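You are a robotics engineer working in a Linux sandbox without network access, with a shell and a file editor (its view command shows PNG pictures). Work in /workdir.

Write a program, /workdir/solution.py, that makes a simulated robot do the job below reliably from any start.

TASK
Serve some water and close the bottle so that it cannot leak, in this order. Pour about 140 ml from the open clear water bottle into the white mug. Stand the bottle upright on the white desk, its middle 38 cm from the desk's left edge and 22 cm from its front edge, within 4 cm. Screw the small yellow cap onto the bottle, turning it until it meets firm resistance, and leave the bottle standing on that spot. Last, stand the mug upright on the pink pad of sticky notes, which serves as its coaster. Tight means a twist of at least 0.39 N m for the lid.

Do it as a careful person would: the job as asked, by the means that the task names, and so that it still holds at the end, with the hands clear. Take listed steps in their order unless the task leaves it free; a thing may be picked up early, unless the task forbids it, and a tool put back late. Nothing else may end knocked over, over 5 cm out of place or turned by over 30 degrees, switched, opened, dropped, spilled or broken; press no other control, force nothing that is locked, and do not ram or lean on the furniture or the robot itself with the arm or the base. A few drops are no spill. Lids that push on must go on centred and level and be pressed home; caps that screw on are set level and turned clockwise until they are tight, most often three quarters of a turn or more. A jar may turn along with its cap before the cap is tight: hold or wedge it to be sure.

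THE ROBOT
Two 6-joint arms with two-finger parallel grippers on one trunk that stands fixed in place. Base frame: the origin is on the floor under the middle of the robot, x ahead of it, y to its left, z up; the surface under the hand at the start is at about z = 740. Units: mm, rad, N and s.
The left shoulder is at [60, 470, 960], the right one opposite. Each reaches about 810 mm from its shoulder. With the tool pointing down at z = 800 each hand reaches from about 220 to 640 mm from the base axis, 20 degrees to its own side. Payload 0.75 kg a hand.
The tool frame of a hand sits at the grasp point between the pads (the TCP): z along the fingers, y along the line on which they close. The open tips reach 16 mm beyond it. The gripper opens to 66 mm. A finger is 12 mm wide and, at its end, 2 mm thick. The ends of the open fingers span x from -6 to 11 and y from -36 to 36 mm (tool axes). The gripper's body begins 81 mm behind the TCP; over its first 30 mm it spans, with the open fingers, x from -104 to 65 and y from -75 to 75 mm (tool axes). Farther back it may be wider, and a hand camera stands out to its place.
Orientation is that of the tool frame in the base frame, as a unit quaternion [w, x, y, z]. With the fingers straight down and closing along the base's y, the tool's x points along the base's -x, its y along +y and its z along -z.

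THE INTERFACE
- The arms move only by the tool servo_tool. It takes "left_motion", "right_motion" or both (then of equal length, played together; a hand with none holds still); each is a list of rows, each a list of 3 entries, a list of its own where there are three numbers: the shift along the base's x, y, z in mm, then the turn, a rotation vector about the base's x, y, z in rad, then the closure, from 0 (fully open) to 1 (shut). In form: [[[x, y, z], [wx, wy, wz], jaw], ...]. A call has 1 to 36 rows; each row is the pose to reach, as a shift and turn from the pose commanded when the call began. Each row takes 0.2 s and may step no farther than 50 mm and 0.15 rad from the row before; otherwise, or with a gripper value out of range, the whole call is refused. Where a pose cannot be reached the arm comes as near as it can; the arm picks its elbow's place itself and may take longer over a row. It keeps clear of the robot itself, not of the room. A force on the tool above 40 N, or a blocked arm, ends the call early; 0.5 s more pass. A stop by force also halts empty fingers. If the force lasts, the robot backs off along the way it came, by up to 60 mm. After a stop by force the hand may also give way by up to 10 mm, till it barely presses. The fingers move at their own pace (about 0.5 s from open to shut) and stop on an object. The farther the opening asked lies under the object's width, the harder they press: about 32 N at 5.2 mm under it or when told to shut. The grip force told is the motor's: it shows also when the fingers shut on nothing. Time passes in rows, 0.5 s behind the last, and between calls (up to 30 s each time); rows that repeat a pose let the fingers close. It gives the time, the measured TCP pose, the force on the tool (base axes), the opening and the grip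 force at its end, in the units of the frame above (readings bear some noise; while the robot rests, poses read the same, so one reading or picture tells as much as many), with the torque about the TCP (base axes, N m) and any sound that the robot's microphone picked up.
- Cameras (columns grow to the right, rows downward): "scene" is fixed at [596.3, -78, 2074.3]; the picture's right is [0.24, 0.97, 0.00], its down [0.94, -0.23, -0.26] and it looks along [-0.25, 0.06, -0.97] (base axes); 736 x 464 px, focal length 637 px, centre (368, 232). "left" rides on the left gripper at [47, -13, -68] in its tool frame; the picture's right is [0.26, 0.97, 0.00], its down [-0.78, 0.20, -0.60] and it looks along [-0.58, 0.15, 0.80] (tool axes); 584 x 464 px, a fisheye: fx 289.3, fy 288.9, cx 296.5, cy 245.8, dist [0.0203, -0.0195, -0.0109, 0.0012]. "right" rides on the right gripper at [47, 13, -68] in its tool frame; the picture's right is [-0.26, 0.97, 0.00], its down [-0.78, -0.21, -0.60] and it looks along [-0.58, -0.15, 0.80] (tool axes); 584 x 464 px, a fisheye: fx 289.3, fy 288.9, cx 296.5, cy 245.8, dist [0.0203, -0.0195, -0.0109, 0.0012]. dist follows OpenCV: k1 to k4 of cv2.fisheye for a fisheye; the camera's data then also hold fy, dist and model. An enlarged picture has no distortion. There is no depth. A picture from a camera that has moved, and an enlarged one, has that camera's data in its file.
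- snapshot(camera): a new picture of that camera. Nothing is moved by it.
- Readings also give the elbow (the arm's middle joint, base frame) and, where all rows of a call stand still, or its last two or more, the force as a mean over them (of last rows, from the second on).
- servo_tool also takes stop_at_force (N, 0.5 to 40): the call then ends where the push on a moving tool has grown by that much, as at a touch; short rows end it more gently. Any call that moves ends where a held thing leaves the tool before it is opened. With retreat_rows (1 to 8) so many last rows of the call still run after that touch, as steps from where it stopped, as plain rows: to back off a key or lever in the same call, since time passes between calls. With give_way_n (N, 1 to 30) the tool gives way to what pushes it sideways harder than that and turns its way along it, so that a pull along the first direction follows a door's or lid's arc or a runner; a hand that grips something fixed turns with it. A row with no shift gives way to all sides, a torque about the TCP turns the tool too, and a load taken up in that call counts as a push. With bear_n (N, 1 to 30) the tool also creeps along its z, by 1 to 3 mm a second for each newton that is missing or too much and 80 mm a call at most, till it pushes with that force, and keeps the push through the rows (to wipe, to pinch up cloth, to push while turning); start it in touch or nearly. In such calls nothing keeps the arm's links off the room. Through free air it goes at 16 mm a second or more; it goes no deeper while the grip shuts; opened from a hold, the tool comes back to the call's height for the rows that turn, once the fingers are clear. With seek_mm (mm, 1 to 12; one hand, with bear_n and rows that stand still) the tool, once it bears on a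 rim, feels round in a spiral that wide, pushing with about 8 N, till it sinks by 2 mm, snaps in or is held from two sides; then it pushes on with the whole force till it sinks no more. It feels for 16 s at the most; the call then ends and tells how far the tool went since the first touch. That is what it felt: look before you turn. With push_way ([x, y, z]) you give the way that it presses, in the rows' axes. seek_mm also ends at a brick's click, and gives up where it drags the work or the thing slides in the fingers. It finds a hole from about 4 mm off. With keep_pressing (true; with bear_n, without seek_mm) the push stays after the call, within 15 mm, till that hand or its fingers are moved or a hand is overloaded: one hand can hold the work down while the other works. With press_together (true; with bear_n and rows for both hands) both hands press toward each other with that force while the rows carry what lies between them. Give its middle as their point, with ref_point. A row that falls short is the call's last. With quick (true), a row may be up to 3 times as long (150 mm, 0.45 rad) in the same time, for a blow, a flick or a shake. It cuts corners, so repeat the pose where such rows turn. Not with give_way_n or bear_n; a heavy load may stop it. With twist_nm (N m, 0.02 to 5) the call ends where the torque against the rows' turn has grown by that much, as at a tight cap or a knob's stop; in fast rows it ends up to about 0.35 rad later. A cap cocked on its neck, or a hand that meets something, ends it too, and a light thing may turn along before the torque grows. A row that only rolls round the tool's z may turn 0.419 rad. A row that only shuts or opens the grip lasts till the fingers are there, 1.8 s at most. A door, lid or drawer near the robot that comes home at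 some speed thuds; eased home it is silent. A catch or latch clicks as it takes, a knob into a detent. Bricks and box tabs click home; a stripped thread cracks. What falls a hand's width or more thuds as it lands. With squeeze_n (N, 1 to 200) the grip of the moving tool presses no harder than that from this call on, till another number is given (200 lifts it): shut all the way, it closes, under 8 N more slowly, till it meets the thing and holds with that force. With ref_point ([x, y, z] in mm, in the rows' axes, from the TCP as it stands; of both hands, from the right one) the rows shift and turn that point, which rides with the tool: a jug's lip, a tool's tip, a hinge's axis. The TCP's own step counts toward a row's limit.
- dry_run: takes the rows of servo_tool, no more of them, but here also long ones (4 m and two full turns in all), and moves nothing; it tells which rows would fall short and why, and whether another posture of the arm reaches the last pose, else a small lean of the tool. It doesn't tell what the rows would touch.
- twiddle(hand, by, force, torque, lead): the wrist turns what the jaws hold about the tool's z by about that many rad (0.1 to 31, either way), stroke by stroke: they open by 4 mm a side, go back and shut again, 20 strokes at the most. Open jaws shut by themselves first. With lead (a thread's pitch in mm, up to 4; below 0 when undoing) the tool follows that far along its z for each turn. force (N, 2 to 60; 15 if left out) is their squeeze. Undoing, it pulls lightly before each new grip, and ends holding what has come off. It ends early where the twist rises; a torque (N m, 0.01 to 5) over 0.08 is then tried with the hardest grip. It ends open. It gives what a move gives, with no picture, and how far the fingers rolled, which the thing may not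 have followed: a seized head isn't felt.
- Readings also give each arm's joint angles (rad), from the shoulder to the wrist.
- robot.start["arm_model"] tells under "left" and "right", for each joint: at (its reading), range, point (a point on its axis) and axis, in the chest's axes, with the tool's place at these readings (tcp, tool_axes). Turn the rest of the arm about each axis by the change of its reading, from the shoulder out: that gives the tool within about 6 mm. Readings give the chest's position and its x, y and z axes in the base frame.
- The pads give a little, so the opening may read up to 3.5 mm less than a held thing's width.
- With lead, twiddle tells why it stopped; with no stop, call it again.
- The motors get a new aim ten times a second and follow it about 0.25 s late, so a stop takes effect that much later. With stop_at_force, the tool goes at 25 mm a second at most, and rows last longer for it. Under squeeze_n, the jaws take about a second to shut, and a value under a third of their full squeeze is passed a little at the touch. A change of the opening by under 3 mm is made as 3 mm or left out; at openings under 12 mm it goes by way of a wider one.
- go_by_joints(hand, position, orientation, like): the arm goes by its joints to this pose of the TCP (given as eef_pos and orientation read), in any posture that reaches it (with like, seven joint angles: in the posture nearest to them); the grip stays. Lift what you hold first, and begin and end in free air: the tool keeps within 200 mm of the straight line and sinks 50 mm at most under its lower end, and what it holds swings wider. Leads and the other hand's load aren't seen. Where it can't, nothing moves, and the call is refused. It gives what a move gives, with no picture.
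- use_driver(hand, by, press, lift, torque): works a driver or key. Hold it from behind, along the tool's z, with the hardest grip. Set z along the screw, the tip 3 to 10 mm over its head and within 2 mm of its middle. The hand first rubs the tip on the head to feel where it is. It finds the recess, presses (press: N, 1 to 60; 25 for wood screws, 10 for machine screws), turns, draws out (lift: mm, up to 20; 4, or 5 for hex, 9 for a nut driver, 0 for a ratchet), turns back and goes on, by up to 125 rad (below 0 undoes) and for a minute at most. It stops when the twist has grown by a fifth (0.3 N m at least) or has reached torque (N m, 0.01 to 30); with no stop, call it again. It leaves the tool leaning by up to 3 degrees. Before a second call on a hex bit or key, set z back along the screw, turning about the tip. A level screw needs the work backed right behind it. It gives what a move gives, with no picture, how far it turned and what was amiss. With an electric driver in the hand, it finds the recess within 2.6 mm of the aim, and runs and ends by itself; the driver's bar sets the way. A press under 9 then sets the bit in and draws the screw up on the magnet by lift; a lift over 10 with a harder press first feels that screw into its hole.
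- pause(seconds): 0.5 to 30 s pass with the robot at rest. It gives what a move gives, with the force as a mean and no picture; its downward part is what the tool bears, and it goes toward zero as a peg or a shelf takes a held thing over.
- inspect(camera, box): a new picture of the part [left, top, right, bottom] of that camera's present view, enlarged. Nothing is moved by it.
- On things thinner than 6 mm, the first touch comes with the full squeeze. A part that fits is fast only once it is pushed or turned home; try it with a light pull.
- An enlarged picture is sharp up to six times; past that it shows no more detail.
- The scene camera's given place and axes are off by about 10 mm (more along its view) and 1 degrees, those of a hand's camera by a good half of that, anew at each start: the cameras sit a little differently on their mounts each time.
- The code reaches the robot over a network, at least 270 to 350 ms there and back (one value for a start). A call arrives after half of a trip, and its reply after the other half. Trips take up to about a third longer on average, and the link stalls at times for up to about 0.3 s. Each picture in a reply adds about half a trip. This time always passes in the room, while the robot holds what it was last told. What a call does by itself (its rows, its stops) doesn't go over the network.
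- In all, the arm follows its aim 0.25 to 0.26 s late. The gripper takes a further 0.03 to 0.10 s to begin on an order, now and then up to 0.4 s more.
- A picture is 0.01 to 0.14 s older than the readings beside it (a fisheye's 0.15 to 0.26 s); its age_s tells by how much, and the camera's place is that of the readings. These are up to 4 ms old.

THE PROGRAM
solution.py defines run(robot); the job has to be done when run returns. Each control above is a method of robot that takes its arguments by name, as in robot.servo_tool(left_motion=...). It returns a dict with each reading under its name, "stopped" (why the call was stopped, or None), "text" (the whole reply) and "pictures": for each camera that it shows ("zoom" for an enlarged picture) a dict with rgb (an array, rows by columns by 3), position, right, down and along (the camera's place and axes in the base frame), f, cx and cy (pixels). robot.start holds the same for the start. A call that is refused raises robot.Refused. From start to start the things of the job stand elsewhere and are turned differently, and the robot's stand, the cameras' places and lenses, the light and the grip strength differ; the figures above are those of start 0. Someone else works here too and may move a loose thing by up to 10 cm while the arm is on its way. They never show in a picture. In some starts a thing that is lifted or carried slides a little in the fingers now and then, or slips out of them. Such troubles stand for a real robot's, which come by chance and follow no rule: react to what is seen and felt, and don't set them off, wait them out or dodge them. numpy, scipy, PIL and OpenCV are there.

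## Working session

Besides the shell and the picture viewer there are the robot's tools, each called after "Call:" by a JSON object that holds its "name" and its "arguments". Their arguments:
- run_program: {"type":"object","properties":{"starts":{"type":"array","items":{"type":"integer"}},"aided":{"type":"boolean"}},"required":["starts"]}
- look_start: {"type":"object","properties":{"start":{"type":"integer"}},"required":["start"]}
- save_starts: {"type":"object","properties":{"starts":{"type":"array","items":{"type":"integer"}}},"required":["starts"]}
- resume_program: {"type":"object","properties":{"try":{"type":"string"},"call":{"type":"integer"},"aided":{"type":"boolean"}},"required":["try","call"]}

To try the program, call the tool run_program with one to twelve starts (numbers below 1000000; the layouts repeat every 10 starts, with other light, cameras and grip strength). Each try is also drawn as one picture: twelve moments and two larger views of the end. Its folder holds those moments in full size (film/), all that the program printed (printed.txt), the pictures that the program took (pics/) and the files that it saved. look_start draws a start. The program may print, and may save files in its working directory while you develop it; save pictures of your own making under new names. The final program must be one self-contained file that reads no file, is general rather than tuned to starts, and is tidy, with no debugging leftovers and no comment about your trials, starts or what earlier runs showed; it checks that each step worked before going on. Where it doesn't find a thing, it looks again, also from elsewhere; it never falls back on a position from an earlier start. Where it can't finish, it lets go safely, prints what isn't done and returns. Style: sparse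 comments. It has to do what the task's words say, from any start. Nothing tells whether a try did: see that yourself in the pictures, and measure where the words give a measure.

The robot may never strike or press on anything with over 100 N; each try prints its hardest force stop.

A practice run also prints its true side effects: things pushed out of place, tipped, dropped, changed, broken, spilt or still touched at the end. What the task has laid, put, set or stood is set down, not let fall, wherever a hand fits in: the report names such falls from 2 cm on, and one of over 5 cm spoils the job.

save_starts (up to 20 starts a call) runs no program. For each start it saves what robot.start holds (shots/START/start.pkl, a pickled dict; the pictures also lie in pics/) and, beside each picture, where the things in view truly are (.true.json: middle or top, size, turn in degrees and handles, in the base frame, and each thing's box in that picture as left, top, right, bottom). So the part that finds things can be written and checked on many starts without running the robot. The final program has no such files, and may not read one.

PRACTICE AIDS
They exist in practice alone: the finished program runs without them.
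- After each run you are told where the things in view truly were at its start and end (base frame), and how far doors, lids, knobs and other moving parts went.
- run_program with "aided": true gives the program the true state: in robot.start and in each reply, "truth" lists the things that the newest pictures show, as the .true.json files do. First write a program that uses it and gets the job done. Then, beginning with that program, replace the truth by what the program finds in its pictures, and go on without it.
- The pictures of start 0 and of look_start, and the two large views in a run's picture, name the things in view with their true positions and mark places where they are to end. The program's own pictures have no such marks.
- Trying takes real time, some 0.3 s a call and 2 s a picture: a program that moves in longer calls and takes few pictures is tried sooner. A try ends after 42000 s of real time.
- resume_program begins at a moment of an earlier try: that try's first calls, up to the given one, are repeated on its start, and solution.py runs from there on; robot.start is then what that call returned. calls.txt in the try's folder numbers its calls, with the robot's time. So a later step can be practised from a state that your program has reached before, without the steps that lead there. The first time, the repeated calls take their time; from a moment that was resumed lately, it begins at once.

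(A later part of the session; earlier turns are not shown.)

```bash
cd /workdir; ls; wc -l src/*.py solution.py; cat src/e_job.py
```

```text
cam.py
dev
pics
rooms.pkl
runs
shots
solution.py
src
src_v4
src_v5
start0
tab.py
   166 src/a_geo.py
   317 src/b_arm.py
    75 src/c_cal.py
   179 src/d_see.py
    29 src/devrec.py
   669 src/e_job.py
    32 src/fake.py
    60 src/offline.py
    11 src/t_dev.py
    23 src/t_survey.py
    26 src/vw.py
  1446 solution.py
  3033 total


# ---------------------------------------------------------------- the job

WANTED = 140.0  # ml
FROM_FRONT, FROM_LEFT = 220.0, 380.0
TIGHT = 0.47  # N m: the 0.39 asked for and the wrist's own friction
SEATED = 14.6  # from the ring's middle to that of a cap that is set on, and to the lip
GRIP_HEIGHT = 80
TILTS = np.arange(0, 106, 15)
TRIES = 6
# The squeeze, the least and the most opening that mean a hold, and the weight in kg.
PICKS = {"bottle": (19, 44, 63, 0.3), "mug": (32, 0.6, 13, 0.42), "cap": (15, 27, 35, 0.0)}


def best(options, what):
    """Picks from (margin, penalty, choice) options; the narrower a margin, the more each mm of it counts."""
    good = [o for o in options if o[0] > 3]
    if not good:
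        raise Failed(f"there is no room {what}")
    return max(good, key=lambda o: 15 * math.log(o[0]) - o[1])[2]


def turned(azimuth):
    return rot(UP, azimuth)


def side_grasp(height, pitch):
    return Grasp("bottle", UP * (height - RING.height), tool_axes(0, pitch * DEG), Arm.OPEN)


def cap_grasp(lean):
    R = tool_axes(0, (90 - lean) * DEG)
    return Grasp("cap", -R @ [lean / 8, 0, 11.2], R, 52)


def pouring(grasp, rim, azimuth, tilt):
    """The tool's pose with the bottle tipped to its left and the lip coming down over the mug."""
    W = turned(azimuth) @ rot(X, -np.asarray(tilt) * DEG)
    back = 8 + 130 * np.maximum(1 - np.asarray(tilt) / 60, 0) ** 1.5
    high = 28 + 215 * np.maximum(1 - np.asarray(tilt) / 90, 0) ** 1.2
    lip = rim - times(back, heading(azimuth + math.pi / 2)) + times(high, UP)
    return grasp.tool(lip - apply(W, [0, 11, SEATED]), W)


class Job:
    def __init__(self, robot):
        self.room, readings = Room(), dict(robot.start)
        self.left, self.right = self.arms = [Arm(robot, readings, self.room, side) for side in ("left", "right")]
        self.left.other, self.right.other = self.right, self.left
        self.outlines = {"bottle": RING, "mug": RIM, "cap": CAP}
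        self.places, self.goal, self.surveys = self.room.places, None, 0
        self.poured, self.tipping = 0.0, None

    # -- looking

    def park(self, arm):
        if norm(arm.pose()[0] - PARK[arm.side][:3]) > 20:
            arm.travel(*station(PARK[arm.side]))
        if arm.adrift:
            arm.anchor()

    def survey(self):
        """Looks round with both hands, from other places each time, and finds the things and the bottle's spot."""
        shift, views = heading(2.5 * self.surveys) * 25 * bool(self.surveys), []
        self.surveys += 1
        for arm in self.arms:
            self.park(arm)
        for arm in self.arms[::-1]:
            own = []
            for p, R in map(station, SURVEY[arm.side]):
                with suppress(Failed):
                    arm.travel(p + shift, R)
                own.append(arm.look())
            self.park(arm)
            arm.lens, arm.fingers = own[0], finger_mask(own)
            for view in own:
                view.hidden = arm.fingers
            views += own
        calibrate(self.arms, views)
        middle, span, found = np.array([440, 20, self.room.desk]), (260, 330), {}
        for name, shape in self.outlines.items():
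            found[name], score = shape.search(views, middle + UP * shape.height, span, 9)
            dbg(name, found[name], round(score, 2))
            if score < shape.clear:
                raise Failed(f"the {name} wasn't found")
        desk = np.mean([place[2] - self.outlines[name].height for name, place in found.items()]) - 1.5
        found["pad"] = find_pad(views, flat(middle) + UP * (desk + 10), span)
        if found["pad"] is None:
            raise Failed("the pad wasn't found")
        corner, along_left, along_front = desk_corner(views, desk)
        self.room.desk, self.goal = desk, corner + FROM_FRONT * along_left + FROM_LEFT * along_front
        self.room.fill(clutter(views, corner, along_left, along_front, found.values()))
        self.places.update(found)
        self.see_handle(views)
        dbg("pad", found["pad"], "goal", self.goal)

    def see_handle(self, views):
        scores = handle_scores(views, self.places["mug"])
        self.room.handle = scores.argmax() * 5 * DEG if scores.max() > 0.2 else None
        dbg("handle", scores.max(), scores.argmax() * 5)

    def find(self, arm, name):
        """Looks for a thing that may not be where it was, from one place after another."""
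        self.room.lost.add(name)
        views, old = [], self.places[name]
        for p, R in sorted(map(station, SURVEY[arm.side]), key=lambda pose: norm(pose[0] + pose[1][:, 2] * 150 - old)):
            with suppress(Failed):
                arm.travel(p, R)
                views.append(arm.look())
            if len(views) < 3:
                continue
            span = 45 + 30 * len(views)
            if name == "pad":
                place = find_pad(views, old, span + 60)
            else:
                shape = self.outlines[name]
                place, score = shape.search(views, flat(old) + UP * (self.room.desk + shape.height + 4), span, 9)
                dbg("find", name, place, score)
                place = place if score > shape.clear else None
            if place is not None:
                self.places[name] = place
                self.room.lost.discard(name)
                if name == "mug":
                    self.see_handle(views)
                return
        raise Failed(f"the {name} wasn't found again")

    def still_there(self, arm, name):
        """Takes a close look at a thing, and looks for it if it has gone."""
        shape, old = self.outlines[name], self.places[name]
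        view = arm.zoom(old, 1.5 * shape.radius + 18)
        sight = unit(old - view.p)
        grazing = sight[2] > -0.5
        place, score = shape.locate([view], old, (18, 14, 5) if grazing else (16, 16, 0), turned(bearing(sight)))
        dbg("look", arm.side, name, place, place - old, round(score, 2), grazing)
        if grazing:
            across = unit(np.cross(sight, UP))
            place = old + across * (across @ (place - old))
        if score < shape.clear or norm(place - old) > 14:
            self.find(arm, name)
            return False
        self.places[name] = place
        if name == "mug" and self.room.handle is None:
            self.see_handle([view])
        return True

    # -- taking, carrying and setting down

    def radial(self, arm, place):
        return bearing(place - arm.chain.shoulder)

    def azimuth(self, arm, grasp):
        return bearing(grasp.thing(*arm.pose())[1][:, 0])

    def reach(self, arm, grasp, place, azimuths, ignore=()):
        """The margins for coming down to a thing at each of the azimuths."""
        return arm.margins(*grasp.approach(place, turned(azimuths)), ignore=[grasp.name, *ignore], opening=grasp.opening)

    def take(self, arm, name, plan):
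        """Comes down on a thing, looking at it on the way, and grips it. The plan lists grasps and azimuths."""
        newtons, least, most, _ = PICKS[name]
        for _ in range(6):
            if name in self.room.lost:
                self.find(arm, name)
            grasp, azimuth = best(plan(), f"to take the {name}")
            arm.jaw = 1 - grasp.opening / Arm.OPEN

            def stage(i):
                p, R = grasp.approach(self.places[name], turned(azimuth))
                return p[i], R[i]

            arm.travel(*stage(0))
            if not self.still_there(arm, name):
                continue
            arm.follow([stage(1)])
            if not self.still_there(arm, name):
                continue
            for i, step in ((2, 15), (4, 12)):
                arm.follow([stage(i)], step=step)
                arm.trim(stage(i)[0], within=1.2, tries=3)
            width = arm.shut(newtons)
            dbg("took", name, width, arm.pose()[0] - stage(4)[0], np.degrees(azimuth), grasp.R[2, 2])
            if least < width < most:
                grasp.offset[2] += arm.pose()[0][2] - stage(4)[0][2]
                return grasp
            arm.open(grasp.opening)
            arm.follow([stage(1)])
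        raise Failed(f"the {name} couldn't be gripped")

    def lift(self, arm, name, plan):
        if not arm.grasp:
            arm.grasp, arm.load = self.take(arm, name, plan), PICKS[name][3]
            if name == "mug" and self.room.handle is not None:
                arm.grasp.handle = self.room.handle - self.azimuth(arm, arm.grasp)
            arm.shift(UP * 25, step=10)
        self.check_hold(arm)

    def check_hold(self, arm):
        if arm.read("grip_width") < PICKS[arm.grasp.name][1]:
            raise Failed(f"the {arm.grasp.name} has slipped out")

    def carry(self, arm, ends, azimuths, margins, penalties):
        """Takes a held thing upright to the best of several ends, at their height if it can. Gives the end's index."""
        grasp, now = arm.grasp, self.azimuth(arm, arm.grasp)
        start, floor = grasp.thing(*arm.pose())[0], self.room.desk + self.outlines[grasp.name].height
        part, options = np.r_[np.linspace(0, 1, 12), 1], []
        for rise, extra in itertools.product((45, 125, 240), (0, -2 * math.pi, 2 * math.pi)):
            places = start + part[:, None] * (ends - start)[..., None, :]
            places[..., :-1, 2] = np.maximum(places[..., :-1, 2], floor + rise)
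            swing = wrap(azimuths - now) + extra
            p, R = grasp.tool(places, turned(now + swing[:, None] * part))
            options += zip(np.minimum(arm.margins(p, R, ignore=["pad"]), margins),
                           penalties + np.abs(floor + rise - ends[..., 2]) / 12 + np.abs(swing), zip(range(len(p)), p, R))
        i, p, R = best(options, f"to carry the {grasp.name}")
        arm.follow(list(zip(p, R)), step=16, turn=0.08)
        self.check_hold(arm)
        return i

    def set_down(self, arm, place, azimuth):
        """Lowers a held thing till it stands, and lets go."""
        grasp = arm.grasp
        p, R = grasp.tool(place, turned(azimuth))
        for i, rise in enumerate(np.arange(arm.pose()[0][2] - p[2] - 9, -25, -9)):
            before = arm.pose()[0][2]
            arm.follow([(p + UP * rise, R)], step=4, onward=i > 0)
            dbg("lowered", round(rise), arm.pose()[0] - p, np.degrees(log(arm.pose()[1] @ R.T)), arm.read("contact_force"))
            if i and before - arm.pose()[0][2] < 4.5:
                break
        else:
            raise Failed(f"the {grasp.name} found nothing to stand on")
        arm.load = 0.0
        arm.relax()
        self.places[grasp.name] = flat(grasp.thing(*arm.pose())[0]) + UP * place[2]
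        if grasp.name == "mug":
            self.room.handle = None if grasp.handle is None else grasp.handle + azimuth
        self.let_go(arm, grasp)

    def put_down(self, arm, place, spread):
        """Sets a held thing down on a place or, for want of room, at some distance from it."""
        azimuths = np.arange(-180, 180, 5) * DEG
        for end in [place, *(place + circle(8) * spread)]:
            margins = self.reach(arm, arm.grasp, end, azimuths)
            if margins.max() > 3:
                break
        self.set_down(arm, end, azimuths[self.carry(arm, end + UP * 62, azimuths, margins, 0)])

    def let_go(self, arm, grasp):
        arm.open(grasp.opening)
        p, R = arm.pose()
        if grasp.name == "bottle":
            p = p - flat(R[:, 2]) * 45 + UP * 45
            arm.follow([(p, R), (p + UP * 110, R)], step=15)
        else:
            arm.follow([(p + UP * (70 if grasp.name == "mug" else 22), R)], step=12)

    # -- the mug

    def plan_mug(self, target):
        """A grasp on the rim, away from the handle, with which the mug can also be set down on the target."""
        arm, rim, options = self.left, self.places["mug"], []
        azimuths = np.arange(-180, 180, 10) * DEG
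        for pitch, side in itertools.product((90, 75, 60), (1, -1)):
            grasp = Grasp("mug", (0, 37.4 * side, -25), tool_axes(0, pitch * DEG), 40)
            there = self.reach(arm, grasp, target, azimuths, ["handle", "pad", "other arm"]).max()
            here = self.reach(arm, grasp, rim, azimuths, ["other arm"] + ["handle"] * (self.room.handle is None))
            options += [(min(m, there), (90 - pitch) / 4 + abs(wrap(a - self.radial(arm, rim))), (grasp, a))
                        for m, a in zip(here, azimuths)]
        return options

    def lift_mug(self, target):
        self.park(self.right)
        self.lift(self.left, "mug", lambda: self.plan_mug(target))

    def bring_mug(self, target, short=0, handle=None):
        """Carries the mug over a place, or so far short of it that the hand's camera sees the place."""
        arm, azimuths = self.left, np.arange(-180, 180, 10) * DEG
        ends = target + UP * 40 - short * apply(turned(azimuths), unit(flat(arm.grasp.offset)))
        there = self.reach(arm, arm.grasp, target, azimuths, ["pad"])
        off = np.abs(wrap(azimuths + arm.grasp.handle - handle)) if handle and arm.grasp.handle else 0 * azimuths
        return azimuths[self.carry(arm, ends, azimuths, there, 15 * off)]

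    def see_pad(self):
        """Whether the pad lies where it did; its place is brought up to date."""
        old = self.places["pad"]
        place = find_pad([self.left.look()], old, 150)
        dbg("pad", place, old)
        if place is None or norm(place - old) > 15:
            self.find(self.right, "pad")
            self.park(self.right)
        else:
            self.places["pad"] = (place + old) / 2
        return norm(self.places["pad"] - old) < 15

    def serve(self):
        arm, rise = self.left, UP * (RIM.height + 1.5)
        self.lift_mug(self.places["pad"] + rise)
        for _ in range(3):
            azimuth = self.bring_mug(self.places["pad"] + rise, 97)
            if self.see_pad():
                break
        arm.follow([arm.grasp.tool(self.places["pad"] + rise + UP * 40, turned(azimuth))], step=12)
        self.set_down(arm, self.places["pad"] + rise, azimuth)
        self.still_there(arm, "mug")
        bare = find_pad([arm.look()], self.places["pad"], 180)
        if bare is not None:
            self.places["pad"] = bare
        if norm(flat(self.places["mug"] - self.places["pad"])) > 20:
            raise Failed("the mug isn't on the pad")

    # -- pouring

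    def spot(self):
        """Where the ring is to be: over the goal, or a little nearer if the cap would be hard to reach there."""
        way = flat(self.right.chain.shoulder - self.goal)
        return self.goal + unit(way) * np.clip(norm(way) - 535, 0, 20) + UP * (RING.height + 1.5)

    def off_spot(self):
        return "bottle" in self.room.lost or norm(flat(self.places["bottle"] - self.goal)) > 32
< truncated lines 346-399 >
... into account how the bottle has moved in the fingers; too far, and it is to be gripped anew."""
        self.right.grasp.offset -= slide
        if RING.height + self.right.grasp.offset[2] > GRIP_HEIGHT + 30:
            raise Failed("the bottle has slid down in the fingers")

    def see_slide(self, way):
        """Looks at the lifted bottle from the side."""
        ring = self.right.grasp.thing(*self.right.pose())[0]
        self.left.travel(*self.plan_view(ring - UP * 30, way, (45, 55, 65)))
        view = self.left.zoom(ring - UP * 35, 75)
        seen, score = RING.locate([view], ring - UP * 35, (0, 18, 52), turned(bearing(ring - view.p)))
        dbg("slide", seen - ring, round(score, 2))
        if score < RING.clear:
            raise Failed("the bottle's neck can't be seen")
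        self.note_slide(UP * (seen - ring))

    def aim(self):
        """Brings the bottle next to the mug, and the left camera over the mug."""
        arm = self.right
        for _ in range(3):
            rims, azimuths, margins, penalties = self.pour_options(arm.grasp)
            i = self.carry(arm, arm.grasp.thing(*pouring(arm.grasp, rims, azimuths, 0))[0], azimuths, margins, penalties)
            extra, way = rims[i] - self.places["mug"], azimuths[i] + math.pi / 2
            self.see_slide(way)
            sweep = arm.balls(arm.chain.ik(*pouring(arm.grasp, rims[i], azimuths[i], TILTS))[0])
            self.left.travel(*self.plan_view(self.places["mug"] - UP * 15, way, (84, 90, 96), sweep))
            if self.still_there(self.left, "mug"):
                return self.places["mug"] + extra, azimuths[i]
            self.park(self.left)
        raise Failed("the mug doesn't stay in its place")

    def gauge(self):
        """The water in the mug in ml, as the left camera sees it; also follows the bottle's neck."""
        self.check_hold(self.right)
        old = self.places["mug"]
        ring, W = self.right.grasp.thing(*self.right.pose())
        view = self.left.zoom((2 * old + ring) / 3, 56 + norm(ring - old) / 2) if self.tipping else self.left.zoom(old, 62)
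        rim, score = RIM.locate([view], old, (10, 10, 0))
        if score < RIM.clear or norm(rim - old) > 8:
            self.untip()
            self.find(self.left, "mug")
            raise Failed("the mug has been moved")
        sideways = norm(np.cross(unit(ring - view.p), W[:, 2]))
        if self.tipping and sideways > 0.35:
            seen, clear = RING.locate([view], ring - W[:, 2] * 22, (14, 0, 44), W)
            dbg("  ring", (seen - ring) @ W, round(clear, 2), round(sideways, 2), self.right.grasp.offset)
            if clear > 0.33:
                self.note_slide((seen - ring) @ W * [0.6, 0, min(2 * sideways ** 2, 0.7)])
        depth, strength = water_line(view, RIM.locate([view], rim, (3, 3, 5))[0])
        dbg("gauge", rim, round(score, 2), depth, round(strength, 3), self.left.readings["time"])
        return 3.9 * (88 - depth) if strength > 0.014 else 0.0

    def tip(self, tilts, **options):
        grasp, (rim, azimuth, _) = self.right.grasp, self.tipping
        self.tipping = rim, azimuth, tilts[-1]
        self.right.follow([pouring(grasp, rim, azimuth, tilt) for tilt in tilts], **options)

    def untip(self):
        if self.tipping:
            self.tip(np.linspace(self.tipping[2], 0, 16)[1:], turn=0.13)
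            self.tipping = None

    def pour(self):
        """Tips the bottle by small steps, watching the water rise in the mug."""
        self.make_room()
        self.lift(self.right, "bottle", self.plan_bottle)
        rim, azimuth = self.aim()
        self.poured = max(self.poured, self.gauge())
        self.tipping, tilt = (rim, azimuth, 0), 45.0
        self.tip(np.linspace(0, tilt, 10))
        while self.poured < WANTED - 10 and tilt < 108:
            self.tip([tilt])
            while self.poured < WANTED - 8 and tilt < 108:
                tilt += np.clip((WANTED - self.poured) / 3.2, 3.5, 22) / np.interp(tilt, [50, 70, 78, 83], [5, 7, 15, 22])
                self.tip([tilt], onward=True)
                self.poured = max(self.poured, self.gauge())
                dbg("tilt", round(tilt, 1), self.poured, self.right.pose()[0] - self.right.chain.fk(self.right.goal)[0])
            self.tip([tilt - 7, tilt - 14], turn=0.13)
            self.right.load = 0.16
            self.right.call("pause", seconds=1.5)
            self.poured = self.gauge() or self.poured
        self.untip()
        print(f"The mug holds about {self.poured:.0f} ml.")

    def stand(self):
        arm = self.right
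        if arm.grasp or self.off_spot():
            self.park(self.left)
            self.lift(arm, "bottle", lambda: self.plan_bottle(False))
            self.put_down(arm, self.spot(), 9)
            self.still_there(arm, "bottle")
        if self.off_spot():
            raise Failed("the bottle isn't on its spot")

    # -- the cap

    def plan_stroke(self, grasp, ring):
        """The longest run of azimuths through which the hand can turn the cap, from one where it can set it on."""
        arm = self.right
        azimuths = self.radial(arm, ring) + np.arange(165, -166, -5) * DEG
        W = turned(azimuths)[:, None]
        turning, setting = (
            arm.margins(*grasp.tool(ring + apply(W, places), W), ignore=["bottle", "other arm"], opening=46)
            for places in ([(0, 0, SEATED)], [(0, 0, 32), (24, 0, 32)]))
        runs = ndimage.label(turning > 12)[0]
        longest = (runs > 0) & (runs == np.bincount(runs, runs > 0).argmax())
        return azimuths[longest & np.logical_or.accumulate(longest & (setting > 8))]

    def plan_turning(self, ring):
        """The grasp of the cap with the least lean that gives the hand a good stroke over the bottle."""
        for grasp in map(cap_grasp, (0, 6, 10, 14, 18, 22)):
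            if len(self.plan_stroke(grasp, ring)) > 18:
                return grasp
        raise Failed("there is no room to turn the cap")

    def plan_hold(self, ring):
        """A grasp with which the left hand steadies the bottle under the turning right one."""
        turning = self.plan_turning(ring)
        sweep = self.right.chain.ik(*turning.tool(ring + UP * SEATED, turned(self.plan_stroke(turning, ring)[::6])))[0]
        other, options = self.right.balls(sweep, turning, 46), []
        azimuths = self.radial(self.left, ring) + np.arange(-80, 81, 5) * DEG
        for height, pitch in itertools.product((105, 122), (15, 8, 24)):
            grasp = side_grasp(height, pitch)
            p, R = grasp.tool(ring, turned(azimuths)[:, None])
            margins = np.minimum(self.reach(self.left, grasp, ring, azimuths, ["other arm"]),
                                 self.left.margins(p, R, ignore=["bottle"], other=other))
            options += [(m, abs(pitch - 15) / 3 + (height - 105) / 2, (grasp, a)) for m, a in zip(margins, azimuths)]
        return options

    def plan_cap(self):
        arm, place, grasp = self.right, self.places["cap"], self.plan_turning(self.places["bottle"])
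        sides = np.arange(-150, 151, 10) * DEG
        margins = self.reach(arm, grasp, place, self.radial(arm, place) + sides)
        return [(m, abs(side), (grasp, self.radial(arm, place) + side)) for m, side in zip(margins, sides)]

    def align(self):
        """Sees the held cap and the bottle's ring in one picture, so that the camera's bias cancels."""
        arm, ring = self.right, self.places["bottle"]
        cap, W = arm.grasp.thing(*arm.pose())
        view = arm.zoom((cap + ring) / 2, 46)
        held, cap_score = CAP.locate([view], cap, (9, 4, 9), W)
        seen, ring_score = RING.locate([view], ring, (12, 12, 0))
        dbg("align", (held - cap) @ W, round(cap_score, 2), seen - ring, round(ring_score, 2))
        if cap_score < CAP.clear or norm(held - cap) > 11:
            raise Failed("the cap has slid in the fingers")
        if ring_score < RING.clear:
            raise Failed("the bottle's neck can't be seen")
        # One picture tells depth poorly, and the neck hides the far half of the ring.
        held = CAP.locate([view], held - UP * np.clip((held - cap)[2] / 2, -2, 2), (3, 2, 0), W)[0]
        arm.grasp.offset -= (held - cap) @ W
        self.places["bottle"] = seen - W[:, 0] * 1.6

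    def seat(self, azimuth):
        """Sets the cap level on the bottle's neck, feeling round if it stays on the lip."""
        arm = self.right

        def over(height, out=0):
            return arm.grasp.tool(self.places["bottle"] + UP * (SEATED + height) + heading(azimuth) * out, turned(azimuth))

        arm.travel(*arm.chain.fk(arm.chain.ik(*over(17, 24))[0] - np.eye(6)[1] * 0.08))
        for _ in range(3):
            arm.follow([over(17, 24)], step=10)
            self.align()
            with suppress(Failed):
                arm.follow([over(17), over(11)], step=4)
                arm.trim(over(11)[0], within=0.5)
                arm.shift(UP * (over(-3)[0] - arm.pose()[0]), step=2.5)
                for radius in (0, 2.2, 3.5, 5):
                    if radius and arm.wiggle(radius):
                        break
                    dbg("seated", radius, arm.pose()[0] - over(0)[0], arm.read("contact_force"))
                    if arm.pose()[0][2] < over(3.3)[0][2]:
                        return
            arm.shift(UP * (over(19)[0] - arm.pose()[0]), step=5)
        raise Failed("the cap didn't go on the neck")

    def regrip(self, azimuths):
        """Lets go of the cap on the neck and goes round it, deeper if it had slid toward the fingertips."""
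        arm, grasp = self.right, self.right.grasp
        arm.relax()
        place = grasp.thing(*arm.pose())[0]
        grasp.offset[2] = min(grasp.offset[2], 13.0)
        arm.open(46)
        with suppress(Failed):
            arm.follow([grasp.tool(place, turned(a)) for a in azimuths], turn=0.14)
        arm.grasp = grasp

    def twist(self):
        """The torque with which the cap resists."""
        along = self.right.told()[1][:, 2]
        return float(np.dot(self.right.read("torque"), along) / along[2])

    def screw(self, stroke):
        """Turns the cap clockwise, stroke by stroke, till it resists firmly."""
        arm, grasp, total, felt = self.right, self.right.grasp, 0.0, []
        if grasp.offset[2] > 14.5:
            self.regrip(stroke[:1])
        for strokes in itertools.count():
            place = grasp.thing(*arm.pose())[0]
            start, angle, firm = stroke[0] + wrap(self.azimuth(arm, grasp) - stroke[0]), 0.0, bool(felt)
            arm.shut(32)
            self.check_hold(arm)

            def at(degrees):
                return grasp.tool(place - UP * (1 + degrees / 120 + min(len(felt) / 3, 7)), turned(start - degrees * DEG))

            span, tight = (start - stroke[-1]) / DEG, False
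            while angle < span - 1 and not tight:
                onward, angle = angle > 0, min(angle + (4 if firm else 60), span)
                stopped = arm.follow([at(angle)], turn=0.07, onward=onward, twist_nm=0.5 if firm else 0.18)
                if stopped:
                    angle += wrap(start - angle * DEG - self.azimuth(arm, grasp)) / DEG
                self.check_hold(arm)
                firm = bool(stopped) or self.twist() > 0.18
                if self.twist() > 0.3:
                    felt.append(self.twist())
                dbg("turn", round(total + angle), round(self.twist(), 2), stopped, arm.pose()[0] - at(angle)[0], self.left.read("torque"), self.left.read("grip_width"))
                # The bottle may begin to turn along before the twist has its full reserve.
                tight = self.twist() > TIGHT + 0.08 or len(felt) > 8 and np.median(felt[-5:]) > TIGHT
                if len(felt) == 12:
                    self.left.shut(PICKS["bottle"][0] + 3)
            total += angle
            if tight and total > 100:
                return
            if tight or total > 900 or strokes > 12:
                arm.follow([at(degrees) for degrees in np.linspace(angle, 0, 20)], turn=0.1)
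                raise Failed("the cap sits askew" if tight else "the cap doesn't get tight")
            self.regrip(stroke[::-1])

    def close(self):
        arm = self.right
        self.stand()
        self.lift(arm, "cap", self.plan_cap)
        self.park(arm)
        self.take(self.left, "bottle", lambda: self.plan_hold(self.places["bottle"]))
        stroke = self.plan_stroke(arm.grasp, self.places["bottle"])
        if self.off_spot() or len(stroke) < 10:
            raise Failed("the bottle has been moved")
        self.seat(stroke[0])
        self.screw(stroke)
        self.outlines["bottle"], arm.grasp = CAPPED, None
        del self.places["cap"]

    # -- finishing

    def check_bottle(self):
        """Clears the hands and sees that the closed bottle stands on its spot."""
        self.recover()
        self.find(self.right, "bottle")
        self.stand()
        self.park(self.right)

    def recover(self):
        """Empties both hands and parks them, so that a step can begin afresh."""
        self.untip()
        if self.right.grasp and self.left.jaw == 1:
            with suppress(Failed):
                self.right.shift(UP * 20)
            self.park(self.right)
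        for arm in sorted(self.arms, key=lambda a: (bool(a.grasp), a.jaw == 1, a is self.left)):
            name = arm.grasp and arm.grasp.name
            if name and arm.read("grip_width") > PICKS[name][1]:
                self.put_down(arm, self.places[name], 50)
            else:
                if name:
                    self.places[name] = flat(arm.grasp.thing(*arm.pose())[0]) + UP * self.places[name][2]
                    self.room.lost.add(name)
                if name or arm.jaw == 1 or arm.pose()[0][2] < self.room.desk + 240:
                    arm.withdraw()
            self.park(arm)
        for name in sorted(self.room.lost):
            arm = self.left if name == "mug" else self.right
            self.find(arm, name)
            self.park(arm)


def run(robot):
    job = Job(robot)
    steps = [("finding the things", job.survey), ("pouring", job.pour), ("standing the bottle", job.stand),
             ("closing the bottle", job.close), ("letting go of the bottle", job.check_bottle),
             ("standing the mug on the pad", job.serve), ("clearing the hands", job.check_bottle)]
    for i, (what, step) in enumerate(steps):
        for attempt in range(TRIES):
            try:
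                dbg("==", what, job.left.readings["time"])
                if attempt:
                    job.recover()
                step()
                break
            except (Failed, robot.Refused) as trouble:
                print(f"Trouble while {what}: {trouble}")
        else:
            with suppress(Failed, robot.Refused):
                job.recover()
            print("Not done:", ", ".join(name for name, _ in steps[i:]))
            return
    print("Done.")
```

```bash
cd /workdir; sed -n 340,402p src/e_job.py; cat src/b_arm.py
```

```text
        return options

    def plan_view(self, target, way, pitches, other=None):
        """A pose of the left hand whose camera looks at a point from about the given side."""
        arm = self.left
        azimuth, pitch, distance = choices(np.arange(-180, 180, 10) * DEG, pitches, (230, 270, 310))
        R = tool_axes(azimuth, pitch * DEG)
        p = arm.vantage(target, distance, R)
        off = np.abs(wrap(bearing(p + apply(R, arm.lens.mount[0]) - target) - way))
        margins = arm.margins(p[:, None], R[:, None], other=other) - 100 * (off > 100 * DEG)
        return best(zip(margins, 8 * off ** 2 + distance / 15 + abs(pitch - pitches[1]) / 3, zip(p, R)), "to look")

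    def elbow_room(self, rim, handle):
        """The narrowest margin of the work on the bottle if the mug stood there."""
        now = self.places["mug"], self.room.handle
        self.places["mug"], self.room.handle = rim, handle
        margin = min(max(option[0] for option in plan) for plan in (self.plan_bottle(), self.plan_hold(self.spot())))
        self.places["mug"], self.room.handle = now
        return min(margin, norm(flat(rim - self.spot())) - 85)

    def make_room(self):
        """Sets the mug aside if it stands where it can't be poured into, or in the bottle's way."""
        if self.elbow_room(self.places["mug"], self.room.handle) < 5.5:
            middle = flat(self.spot()) + [-50, 150, self.room.desk + RIM.height + 1.5]
            cells = plan_cells(middle, 70, 35).reshape(-1, 3)
            cells = cells[self.room.distance(cells - UP * 85, ["mug", "handle"]) > 50]
            place = best([(self.elbow_room(c, math.pi / 2), norm(c - middle) / 30, c) for c in cells], "to pour")
            self.lift_mug(place)
            self.set_down(self.left, place, self.bring_mug(place, handle=math.pi / 2))
            self.still_there(self.left, "mug")
            self.park(self.left)

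    def note_slide(self, slide):
        """Takes into account how the bottle has moved in the fingers; too far, and it is to be gripped anew."""
        self.right.grasp.offset -= slide
        if RING.height + self.right.grasp.offset[2] > GRIP_HEIGHT + 30:
            raise Failed("the bottle has slid down in the fingers")

    def see_slide(self, way):
        """Looks at the lifted bottle from the side."""
        ring = self.right.grasp.thing(*self.right.pose())[0]
        self.left.travel(*self.plan_view(ring - UP * 30, way, (45, 55, 65)))
        view = self.left.zoom(ring - UP * 35, 75)
        seen, score = RING.locate([view], ring - UP * 35, (0, 18, 52), turned(bearing(ring - view.p)))
        dbg("slide", seen - ring, round(score, 2))
        if score < RING.clear:
            raise Failed("the bottle's neck can't be seen")
        self.note_slide(UP * (seen - ring))

    def aim(self):
        """Brings the bottle next to the mug, and the left camera over the mug."""
        arm = self.right
        for _ in range(3):
            rims, azimuths, margins, penalties = self.pour_options(arm.grasp)
            i = self.carry(arm, arm.grasp.thing(*pouring(arm.grasp, rims, azimuths, 0))[0], azimuths, margins, penalties)
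            extra, way = rims[i] - self.places["mug"], azimuths[i] + math.pi / 2
            self.see_slide(way)
            sweep = arm.balls(arm.chain.ik(*pouring(arm.grasp, rims[i], azimuths[i], TILTS))[0])
            self.left.travel(*self.plan_view(self.places["mug"] - UP * 15, way, (84, 90, 96), sweep))
            if self.still_there(self.left, "mug"):
                return self.places["mug"] + extra, azimuths[i]
            self.park(self.left)
        raise Failed("the mug doesn't stay in its place")


# ---------------------------------------------------------------- room and arms

AMPLE = 35.0  # mm of clearance beyond which more is no better


class Room:
    """What the arms keep clear of: a height map of the clutter, and the job's things as upright cylinders."""
    CELL = 10.0
    CELLS = grid(np.arange(0, 800, CELL), np.arange(-700, 600, CELL), np.arange(5, 360, CELL))
    TALLEST = 215
    # Top and radius of each cylinder, from the thing's place: that of its ring, its rim or its middle.
    SHAPES = {"bottle": [(-50, 32), (-25, 24), (20, 17)], "mug": [(2, 40)], "cap": [(7, 17)], "pad": [(0, 50)]}

    def __init__(self):
        self.desk, self.places, self.handle, self.lost = 740.0, {}, None, set()
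        self.fill(np.full(self.CELLS.shape[:2], self.TALLEST))

    def fill(self, heights):
        self.field = (ndimage.distance_transform_edt(self.CELLS[..., 2] > heights[..., None]) - 0.5) * self.CELL

    def cylinders(self, ignore):
        for name, place in self.places.items():
            for up, radius in self.SHAPES[name] if name not in ignore else ():
                yield place + UP * up, radius + 100 * (name in self.lost)
        if "mug" in self.places and "handle" not in ignore:
            top = self.places["mug"] - UP * 5
            yield from [(top, 78)] if self.handle is None else [(top + heading(self.handle) * r, 11) for r in (50, 67)]

    def distance(self, points, ignore=()):
        index = (points - self.CELLS[0, 0, 0] - UP * self.desk) / self.CELL
        gap = ndimage.map_coordinates(self.field, np.moveaxis(index, -1, 0), order=1, mode="nearest")
        gap += np.maximum(index[..., 2] - self.field.shape[2], 0) * self.CELL
        for top, radius in self.cylinders(ignore):
            out, up = norm(points[..., :2] - top[:2]) - radius, points[..., 2] - top[2]
            gap = np.minimum(gap, np.hypot(np.maximum(out, 0), np.maximum(up, 0)) + np.minimum(np.maximum(out, up), 0))
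        return gap


class Grasp:
    """How a thing is held: the tool's pose in the frame of the thing, whose turn in the room is called W."""
    HULLS = {"bottle": [(-170, 33), (-135, 33), (-100, 32), (-68, 31), (-32, 21), (0, 17)],
             "mug": [(-25, 46), (-65, 44)], "cap": [(0, 17)]}

    # The TCP's places for two looks on the way: how far back and how high for the first, how high for the second.
    LOOKS = {"bottle": (100, 72, 37), "mug": (0, 130, 55), "cap": (0, 160, 62)}

    def __init__(self, name, offset, R, opening):
        self.name, self.offset, self.R, self.opening, self.handle = name, np.array(offset, float), R, opening, None

    def tool(self, place, W):
        p = place + apply(W, self.offset)
        return p, np.broadcast_to(W @ self.R, p.shape + (3,))

    def approach(self, place, W):
        """Five poses: those of the two looks, and on down to the grasp."""
        back, far, near = np.subtract(self.LOOKS[self.name], [0, self.offset[2], self.offset[2]])
        shifts, W = np.vstack([(-back, 0, far), times(np.linspace(near, 0, 4), UP)]), W[..., None, :, :]
        return self.tool(place[..., None, :] + apply(W, shifts), W)

    def thing(self, p, R):
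        return p - apply(R @ self.R.T, self.offset), R @ self.R.T

    def balls(self):
        hull = np.array([(0, 0, up, radius) for up, radius in self.HULLS[self.name]], float)
        if self.handle is not None:
            hull = np.vstack([hull] + [np.r_[heading(self.handle) * 58 - UP * down, 20] for down in (25, 55)])
        return np.c_[(hull[:, :3] - self.offset) @ self.R, hull[:, 3]]


class Arm:
    """One arm. Its poses and postures are true ones: the readings corrected by the calibration."""
    # Balls (x, y, z, radius) round a finger and the hand in tool axes, and along the forearm.
    FINGER = np.array([(3, 2, 10, 6), (3, 6, -5, 9), (3, 10, -20, 13), (18, 14, -50, 16), (-18, 14, -50, 16)])
    BODY = np.array([(x, y, -88, 20) for x in (-10, 10) for y in (-62, -31, 0, 31, 62)] + [
        (50, 13, -84, 17), (50, -13, -84, 17), (-92, 0, -118, 35), (-50, 0, -128, 22),
        (-10, 0, -125, 38), (0, 0, -165, 38), (0, 0, -200, 42)])
    FOREARM = np.array([(0.17, 42), (0.33, 42), (0.5, 32), (0.67, 32), (0.83, 32), (1, 45)])
    # How far each joint sags per N m, and the half width of its friction band.
    SAG = np.array([0, -0.195, -0.09, -0.6, -0.65, 0]) * DEG
    BAND = np.array([0.2, 0.7, 0.4, 0.17, 0.27, 0.27]) * DEG
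    BAND_PER_NM = np.array([0, 0.06, 0.03, 0.2, 0.1, 0]) * DEG
    OPEN = 66.0

    def __init__(self, robot, readings, room, side):
        self.robot, self.readings, self.room, self.side = robot, readings, room, side
        self.chain, self.other = Chain(robot.start, side), None
        self.error = np.zeros(12)  # joint offsets, then the camera's turn and shift on its mount
        self.jaw, self.load, self.grasp = 0.0, 0.0, None
        self.aim, self.adrift = self.told(), True  # the pose last commanded, and whether it is only a guess
        self.goal, self.way = self.joints(), np.zeros(6)
        self.lens, self.fingers = None, None

    def call(self, control, **arguments):
        reply = getattr(self.robot, control)(**arguments)
        self.readings.update(reply)
        return reply

    def read(self, name):
        return self.readings[f"{self.side}_{name}"]

    def told(self):
        w, x, y, z = self.read("orientation")
        return np.array(self.read("eef_pos"), float), Rotation.from_quat([x, y, z, w]).as_matrix()

    def joints(self):
        return self.chain.ik(*self.told())[0] + self.error[:6]

    def pose(self):
        return self.chain.fk(self.joints())

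    # -- camera

    def camera_pose(self, view, error):
        p, R = self.chain.fk(view.q + error[:6])
        return p + R @ (view.mount[0] + error[9:]), R @ rot(error[6:9]) @ view.mount[1]

    def look(self, box=None):
        if box is None:
            view = View(self.robot.snapshot(camera=self.side)["pictures"][self.side])
        else:
            view = View(self.robot.inspect(camera=self.side, box=[int(v) for v in box])["pictures"]["zoom"])
        p, R = self.told()
        view.arm, view.q, view.mount = self, self.chain.ik(p, R)[0], (R.T @ (view.p - p), R.T @ view.R)
        view.p, view.R = self.camera_pose(view, self.error)
        if box is None and self.fingers is not None:
            view.hidden = self.fingers
        return view

    def zoom(self, point, radius):
        """An enlarged picture of a ball round the point."""
        (p0, R0), (p, R) = self.chain.fk(self.lens.q + self.error[:6]), self.pose()
        point = p0 + R0 @ R.T @ (point - p)
        half = np.clip(self.lens.f[0] * radius / norm(point - self.lens.p), 40, 160)
        centre = np.clip(self.lens.pixels(point), half, np.subtract(self.lens.rgb.shape[1::-1], half))
        return self.look(np.r_[centre - half, centre + half])

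    def vantage(self, target, distance, R):
        """Where the TCP has to be for the camera to see the target between the fingers."""
        return target - apply(R, self.lens.mount[0] + times(distance, self.lens.mount[1][:, 2]))

    # -- planning

    def balls(self, q, grasp=None, opening=None):
        grasp = grasp or self.grasp
        finger = self.FINGER + [0, (opening or self.read("grip_width")) / 2, 0, 0]
        hand = np.vstack([grasp.balls() if grasp else np.zeros((0, 4)), finger, finger * [1, -1, 1, 1], self.BODY])
        p, R, _, points = self.chain.frames(q)
        forearm = points[..., 3:4, :] + self.FOREARM[:, :1] * (points[..., 2:3, :] - points[..., 3:4, :])
        centres = np.concatenate([p[..., None, :] + hand[:, :3] @ inverse(R), forearm], -2)
        return centres, np.r_[hand[:, 3], self.FOREARM[:, 1]]

    def clearance(self, q, ignore=(), grasp=None, opening=None, other=None):
        """The gap to the room and to the other arm, which may be given as the balls that it will sweep."""
        centres, radii = self.balls(q, grasp, opening)
        carried = [g.name for g in (grasp, self.grasp, self.other.grasp) if g]
        gap = self.room.distance(centres, [*ignore, *carried] + ["handle"] * ("mug" in carried))
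        body = -len(self.BODY) - len(self.FOREARM)
        gap[..., body:] = np.minimum(gap[..., body:], centres[..., body:, 2] - self.room.desk)
        if "other arm" not in ignore:
            theirs, sizes = other or self.other.balls(self.other.joints())
            for size in np.unique(sizes):
                gap = np.minimum(gap, KDTree(theirs[..., sizes == size, :].reshape(-1, 3)).query(centres)[0] - size)
        return (gap - radii).min(-1)

    def margins(self, p, R, **room):
        """The least ease or clearance along each of a stack of paths."""
        q, ease = self.chain.ik(p, R)
        margin = np.minimum(ease.min(-1), AMPLE)
        margin[np.abs(np.diff(q, axis=-2)).max((-1, -2), initial=0) > 2.5] = -AMPLE
        good = margin > 0
        if good.any():
            margin[good] = np.minimum(margin[good], self.clearance(q[good], **room).min(-1))
        return margin

    # -- moving

    def friction(self, q):
        """Middle and half width of the band within which each joint's aim may lie without moving it."""
        p, R, axes, points = self.chain.frames(q)
        shoulder, elbow, wrist = (points[..., i, :] for i in (1, 2, 3))
        torque = np.zeros(q.shape)
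        for place, kg, joints in (((shoulder + elbow) / 2, 0.8, 2), ((elbow + wrist) / 2, 0.75, 3),
                                  (wrist + R[..., 2] * 70, 0.85, 6), (p, self.load, 6)):
            moment = np.cross(place[..., None, :] - points, -0.0098 * kg * UP)
            torque += (axes * moment).sum(-1) * (np.arange(6) < joints)
        return self.SAG * torque, self.BAND + self.BAND_PER_NM * np.abs(torque)

    def resting(self):
        """The aim under which the arm stays where it is without pressing."""
        q = self.joints() - self.error[:6]
        return self.chain.fk(q + self.friction(q)[0])

    def send(self, aims, **options):
        """Plays poses, given as they would be read. Returns why it was stopped, or None."""
        ps, Rs = between([self.aim] + list(aims), 45, 0.14)
        for first in range(1, len(ps), 36):
            p, R = ps[first:first + 36], Rs[first:first + 36]
            rows = [[d.tolist(), w.tolist(), self.jaw] for d, w in zip(p - self.aim[0], log(R @ self.aim[1].T))]
            reply = self.call("servo_tool", **{f"{self.side}_motion": rows}, **options)
            self.aim = p[-1], R[-1]
            if reply["stopped"]:
                for arm in (self, self.other):
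                    arm.aim, arm.adrift = arm.resting(), True
                return reply["stopped"]
            if "out of reach" in reply["text"]:
                self.aim, self.adrift = self.resting(), True
                raise Failed(f"the {self.side} hand fell short")

    def anchor(self):
        """Rows count from the pose last commanded; going to a pose by the joints makes that one known."""
        p, R = self.resting()
        with suppress(self.robot.Refused):
            self.call("go_by_joints", hand=self.side, position=p.tolist(), like=self.read("joint angles"),
                      orientation=np.roll(Rotation.from_matrix(R).as_quat(), 1).tolist())
            self.aim, self.adrift = (p, R), False

    def drive(self, path, onward=False, **options):
        """Goes along postures, with each moving joint's aim leading by its friction.

        It starts from where the arm is or, going onward, from where the last drive was to end."""
        q = np.vstack([self.goal if onward else self.joints(), path]) - self.error[:6]
        way = np.tile(self.way * onward, (len(q), 1))
        for i, step in enumerate(np.diff(q, axis=0)):
            way[i + 1] = np.where(np.abs(step) > 0.01 * DEG, np.sign(step), way[i])
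        way[0] = 0.7 * way[1]
        middle, half = self.friction(q)
        aims = q + middle + way * half
        aims = aims[1:] if onward else np.where(np.ptp(q, axis=0) < 0.06 * DEG, self.chain.ik(*self.aim)[0], aims)
        stopped = self.send(zip(*self.chain.fk(aims)), **options)
        self.goal, self.way = self.joints() if stopped else path[-1], way[-1]
        return stopped

    def follow(self, poses, step=20.0, turn=0.1, onward=False, **options):
        """Goes straight through the poses; a stop is a failure unless one was asked for."""
        q, ease = self.chain.ik(*between([self.chain.fk(self.goal) if onward else self.pose(), *poses], step, turn))
        if ease[1:].min() < -6 or np.abs(np.diff(q, axis=0)).max() > 1.5:
            raise Failed(f"the {self.side} hand can't reach {np.round(self.chain.fk(q[-1])[0])}")
        stopped = self.drive(q[1:], onward, **options)
        if stopped and not options:
            raise Failed(stopped)
        return stopped

    def shift(self, by, step=20.0):
        p, R = self.pose()
        self.follow([(p + by, R)], step)

    def travel(self, p, R, **room):
        """Goes by the joints to a pose, raising the arm on the way as far as that is needed."""
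        start, (goal, ease) = self.joints(), self.chain.ik(p, R)
        best = (math.inf, None)
        for a, b, order in itertools.product((0, 0.15, 0.35, 0.7), (0, 0.15, 0.35, 0.7), range(3)):
            first, last = start - np.eye(6)[1] * a, goal - np.eye(6)[1] * b
            via = [first, np.r_[first[:3], last[3:]], np.r_[last[:3], first[3:]]][order]
            corners = [start, first, via, last, goal]
            path = np.vstack([np.linspace(u, v, 1 + math.ceil((np.abs(v - u) / [.06, .06, .07, .12, .12, .13]).max()))[1:]
                              for u, v in zip(corners, corners[1:])] + [goal])
            gap = self.clearance(np.vstack([start, path]), **room)
            cost = len(path) + (np.maximum(AMPLE + 10 - gap, 0) ** 2).sum() / 20
            if gap.min() > min(8, gap[0] - 2, gap[-1] - 2) and cost < best[0]:
                best = cost, path
            if gap.min() > AMPLE + 10:
                break
        if ease < -3 or best[1] is None:
            raise Failed(f"the {self.side} hand finds no clear way to {np.round(p)}")
        stopped = self.drive(best[1])
        if stopped:
            raise Failed(stopped)

    def trim(self, point, within=0.5, tries=4):
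        """Brings the TCP sideways onto a point close by with the wrist alone, which has the least friction."""
        aim, extra = self.chain.ik(*self.aim)[0], np.zeros(3)
        for _ in range(tries):
            q = self.joints()
            tip, R, axes, points = self.chain.frames(q)
            miss = R[:, :2].T @ (point - tip)
            if norm(miss) < within:
                break
            change = np.linalg.solve(R[:, :2].T @ np.cross(axes[3:5], tip - points[3:5]).T, miss)
            change = np.r_[change, -change[0] * math.cos(q[4])]
            way = np.where(np.abs(change) > 0.06 * DEG, np.sign(change), 0)
            middle, half = self.friction(q)
            extra = np.where(extra * way > 0, extra, 0)
            aim[3:] = (q - self.error[:6] + middle)[3:] + change + way * half[3:] * 0.9 + extra
            self.send([self.chain.fk(aim)] * 2)
            extra += ((q - self.joints())[3:] + change) * 0.7

    def wiggle(self, radius):
        """Circles the fingertips with the wrist alone, while the arm goes on pressing."""
        p, R = self.aim
        hand = R[:, 2] * self.chain.HAND
        poses = [(p - hand + lean @ hand, lean @ R) for lean in rot(circle(12), radius / self.chain.HAND)]
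        return self.send(poses + poses[:3] + [(p, R)])

    def relax(self):
        """Stops pressing on whatever the hand touches."""
        self.send([self.resting()] * 2)

    def withdraw(self):
        """Opens the fingers a little and lifts them straight up, clear of the job's things."""
        self.relax()
        self.open(min(self.read("grip_width") + 18, self.OPEN))
        p, R = self.pose()
        above = p + times(np.arange(10, self.room.desk + 260 - p[2], 10), UP)
        above = above[np.logical_and.accumulate(self.chain.ik(above, R)[1] > -4)]
        if len(above):
            self.follow([(above[-1], R)], step=15)

    def open(self, width=OPEN):
        self.jaw, self.load, self.grasp = 1 - width / self.OPEN, 0.0, None
        self.send([self.aim] * 3)

    def shut(self, newtons):
        self.jaw = 1.0
        self.send([self.aim] * 6, squeeze_n=newtons)
        return self.read("grip_width")
```

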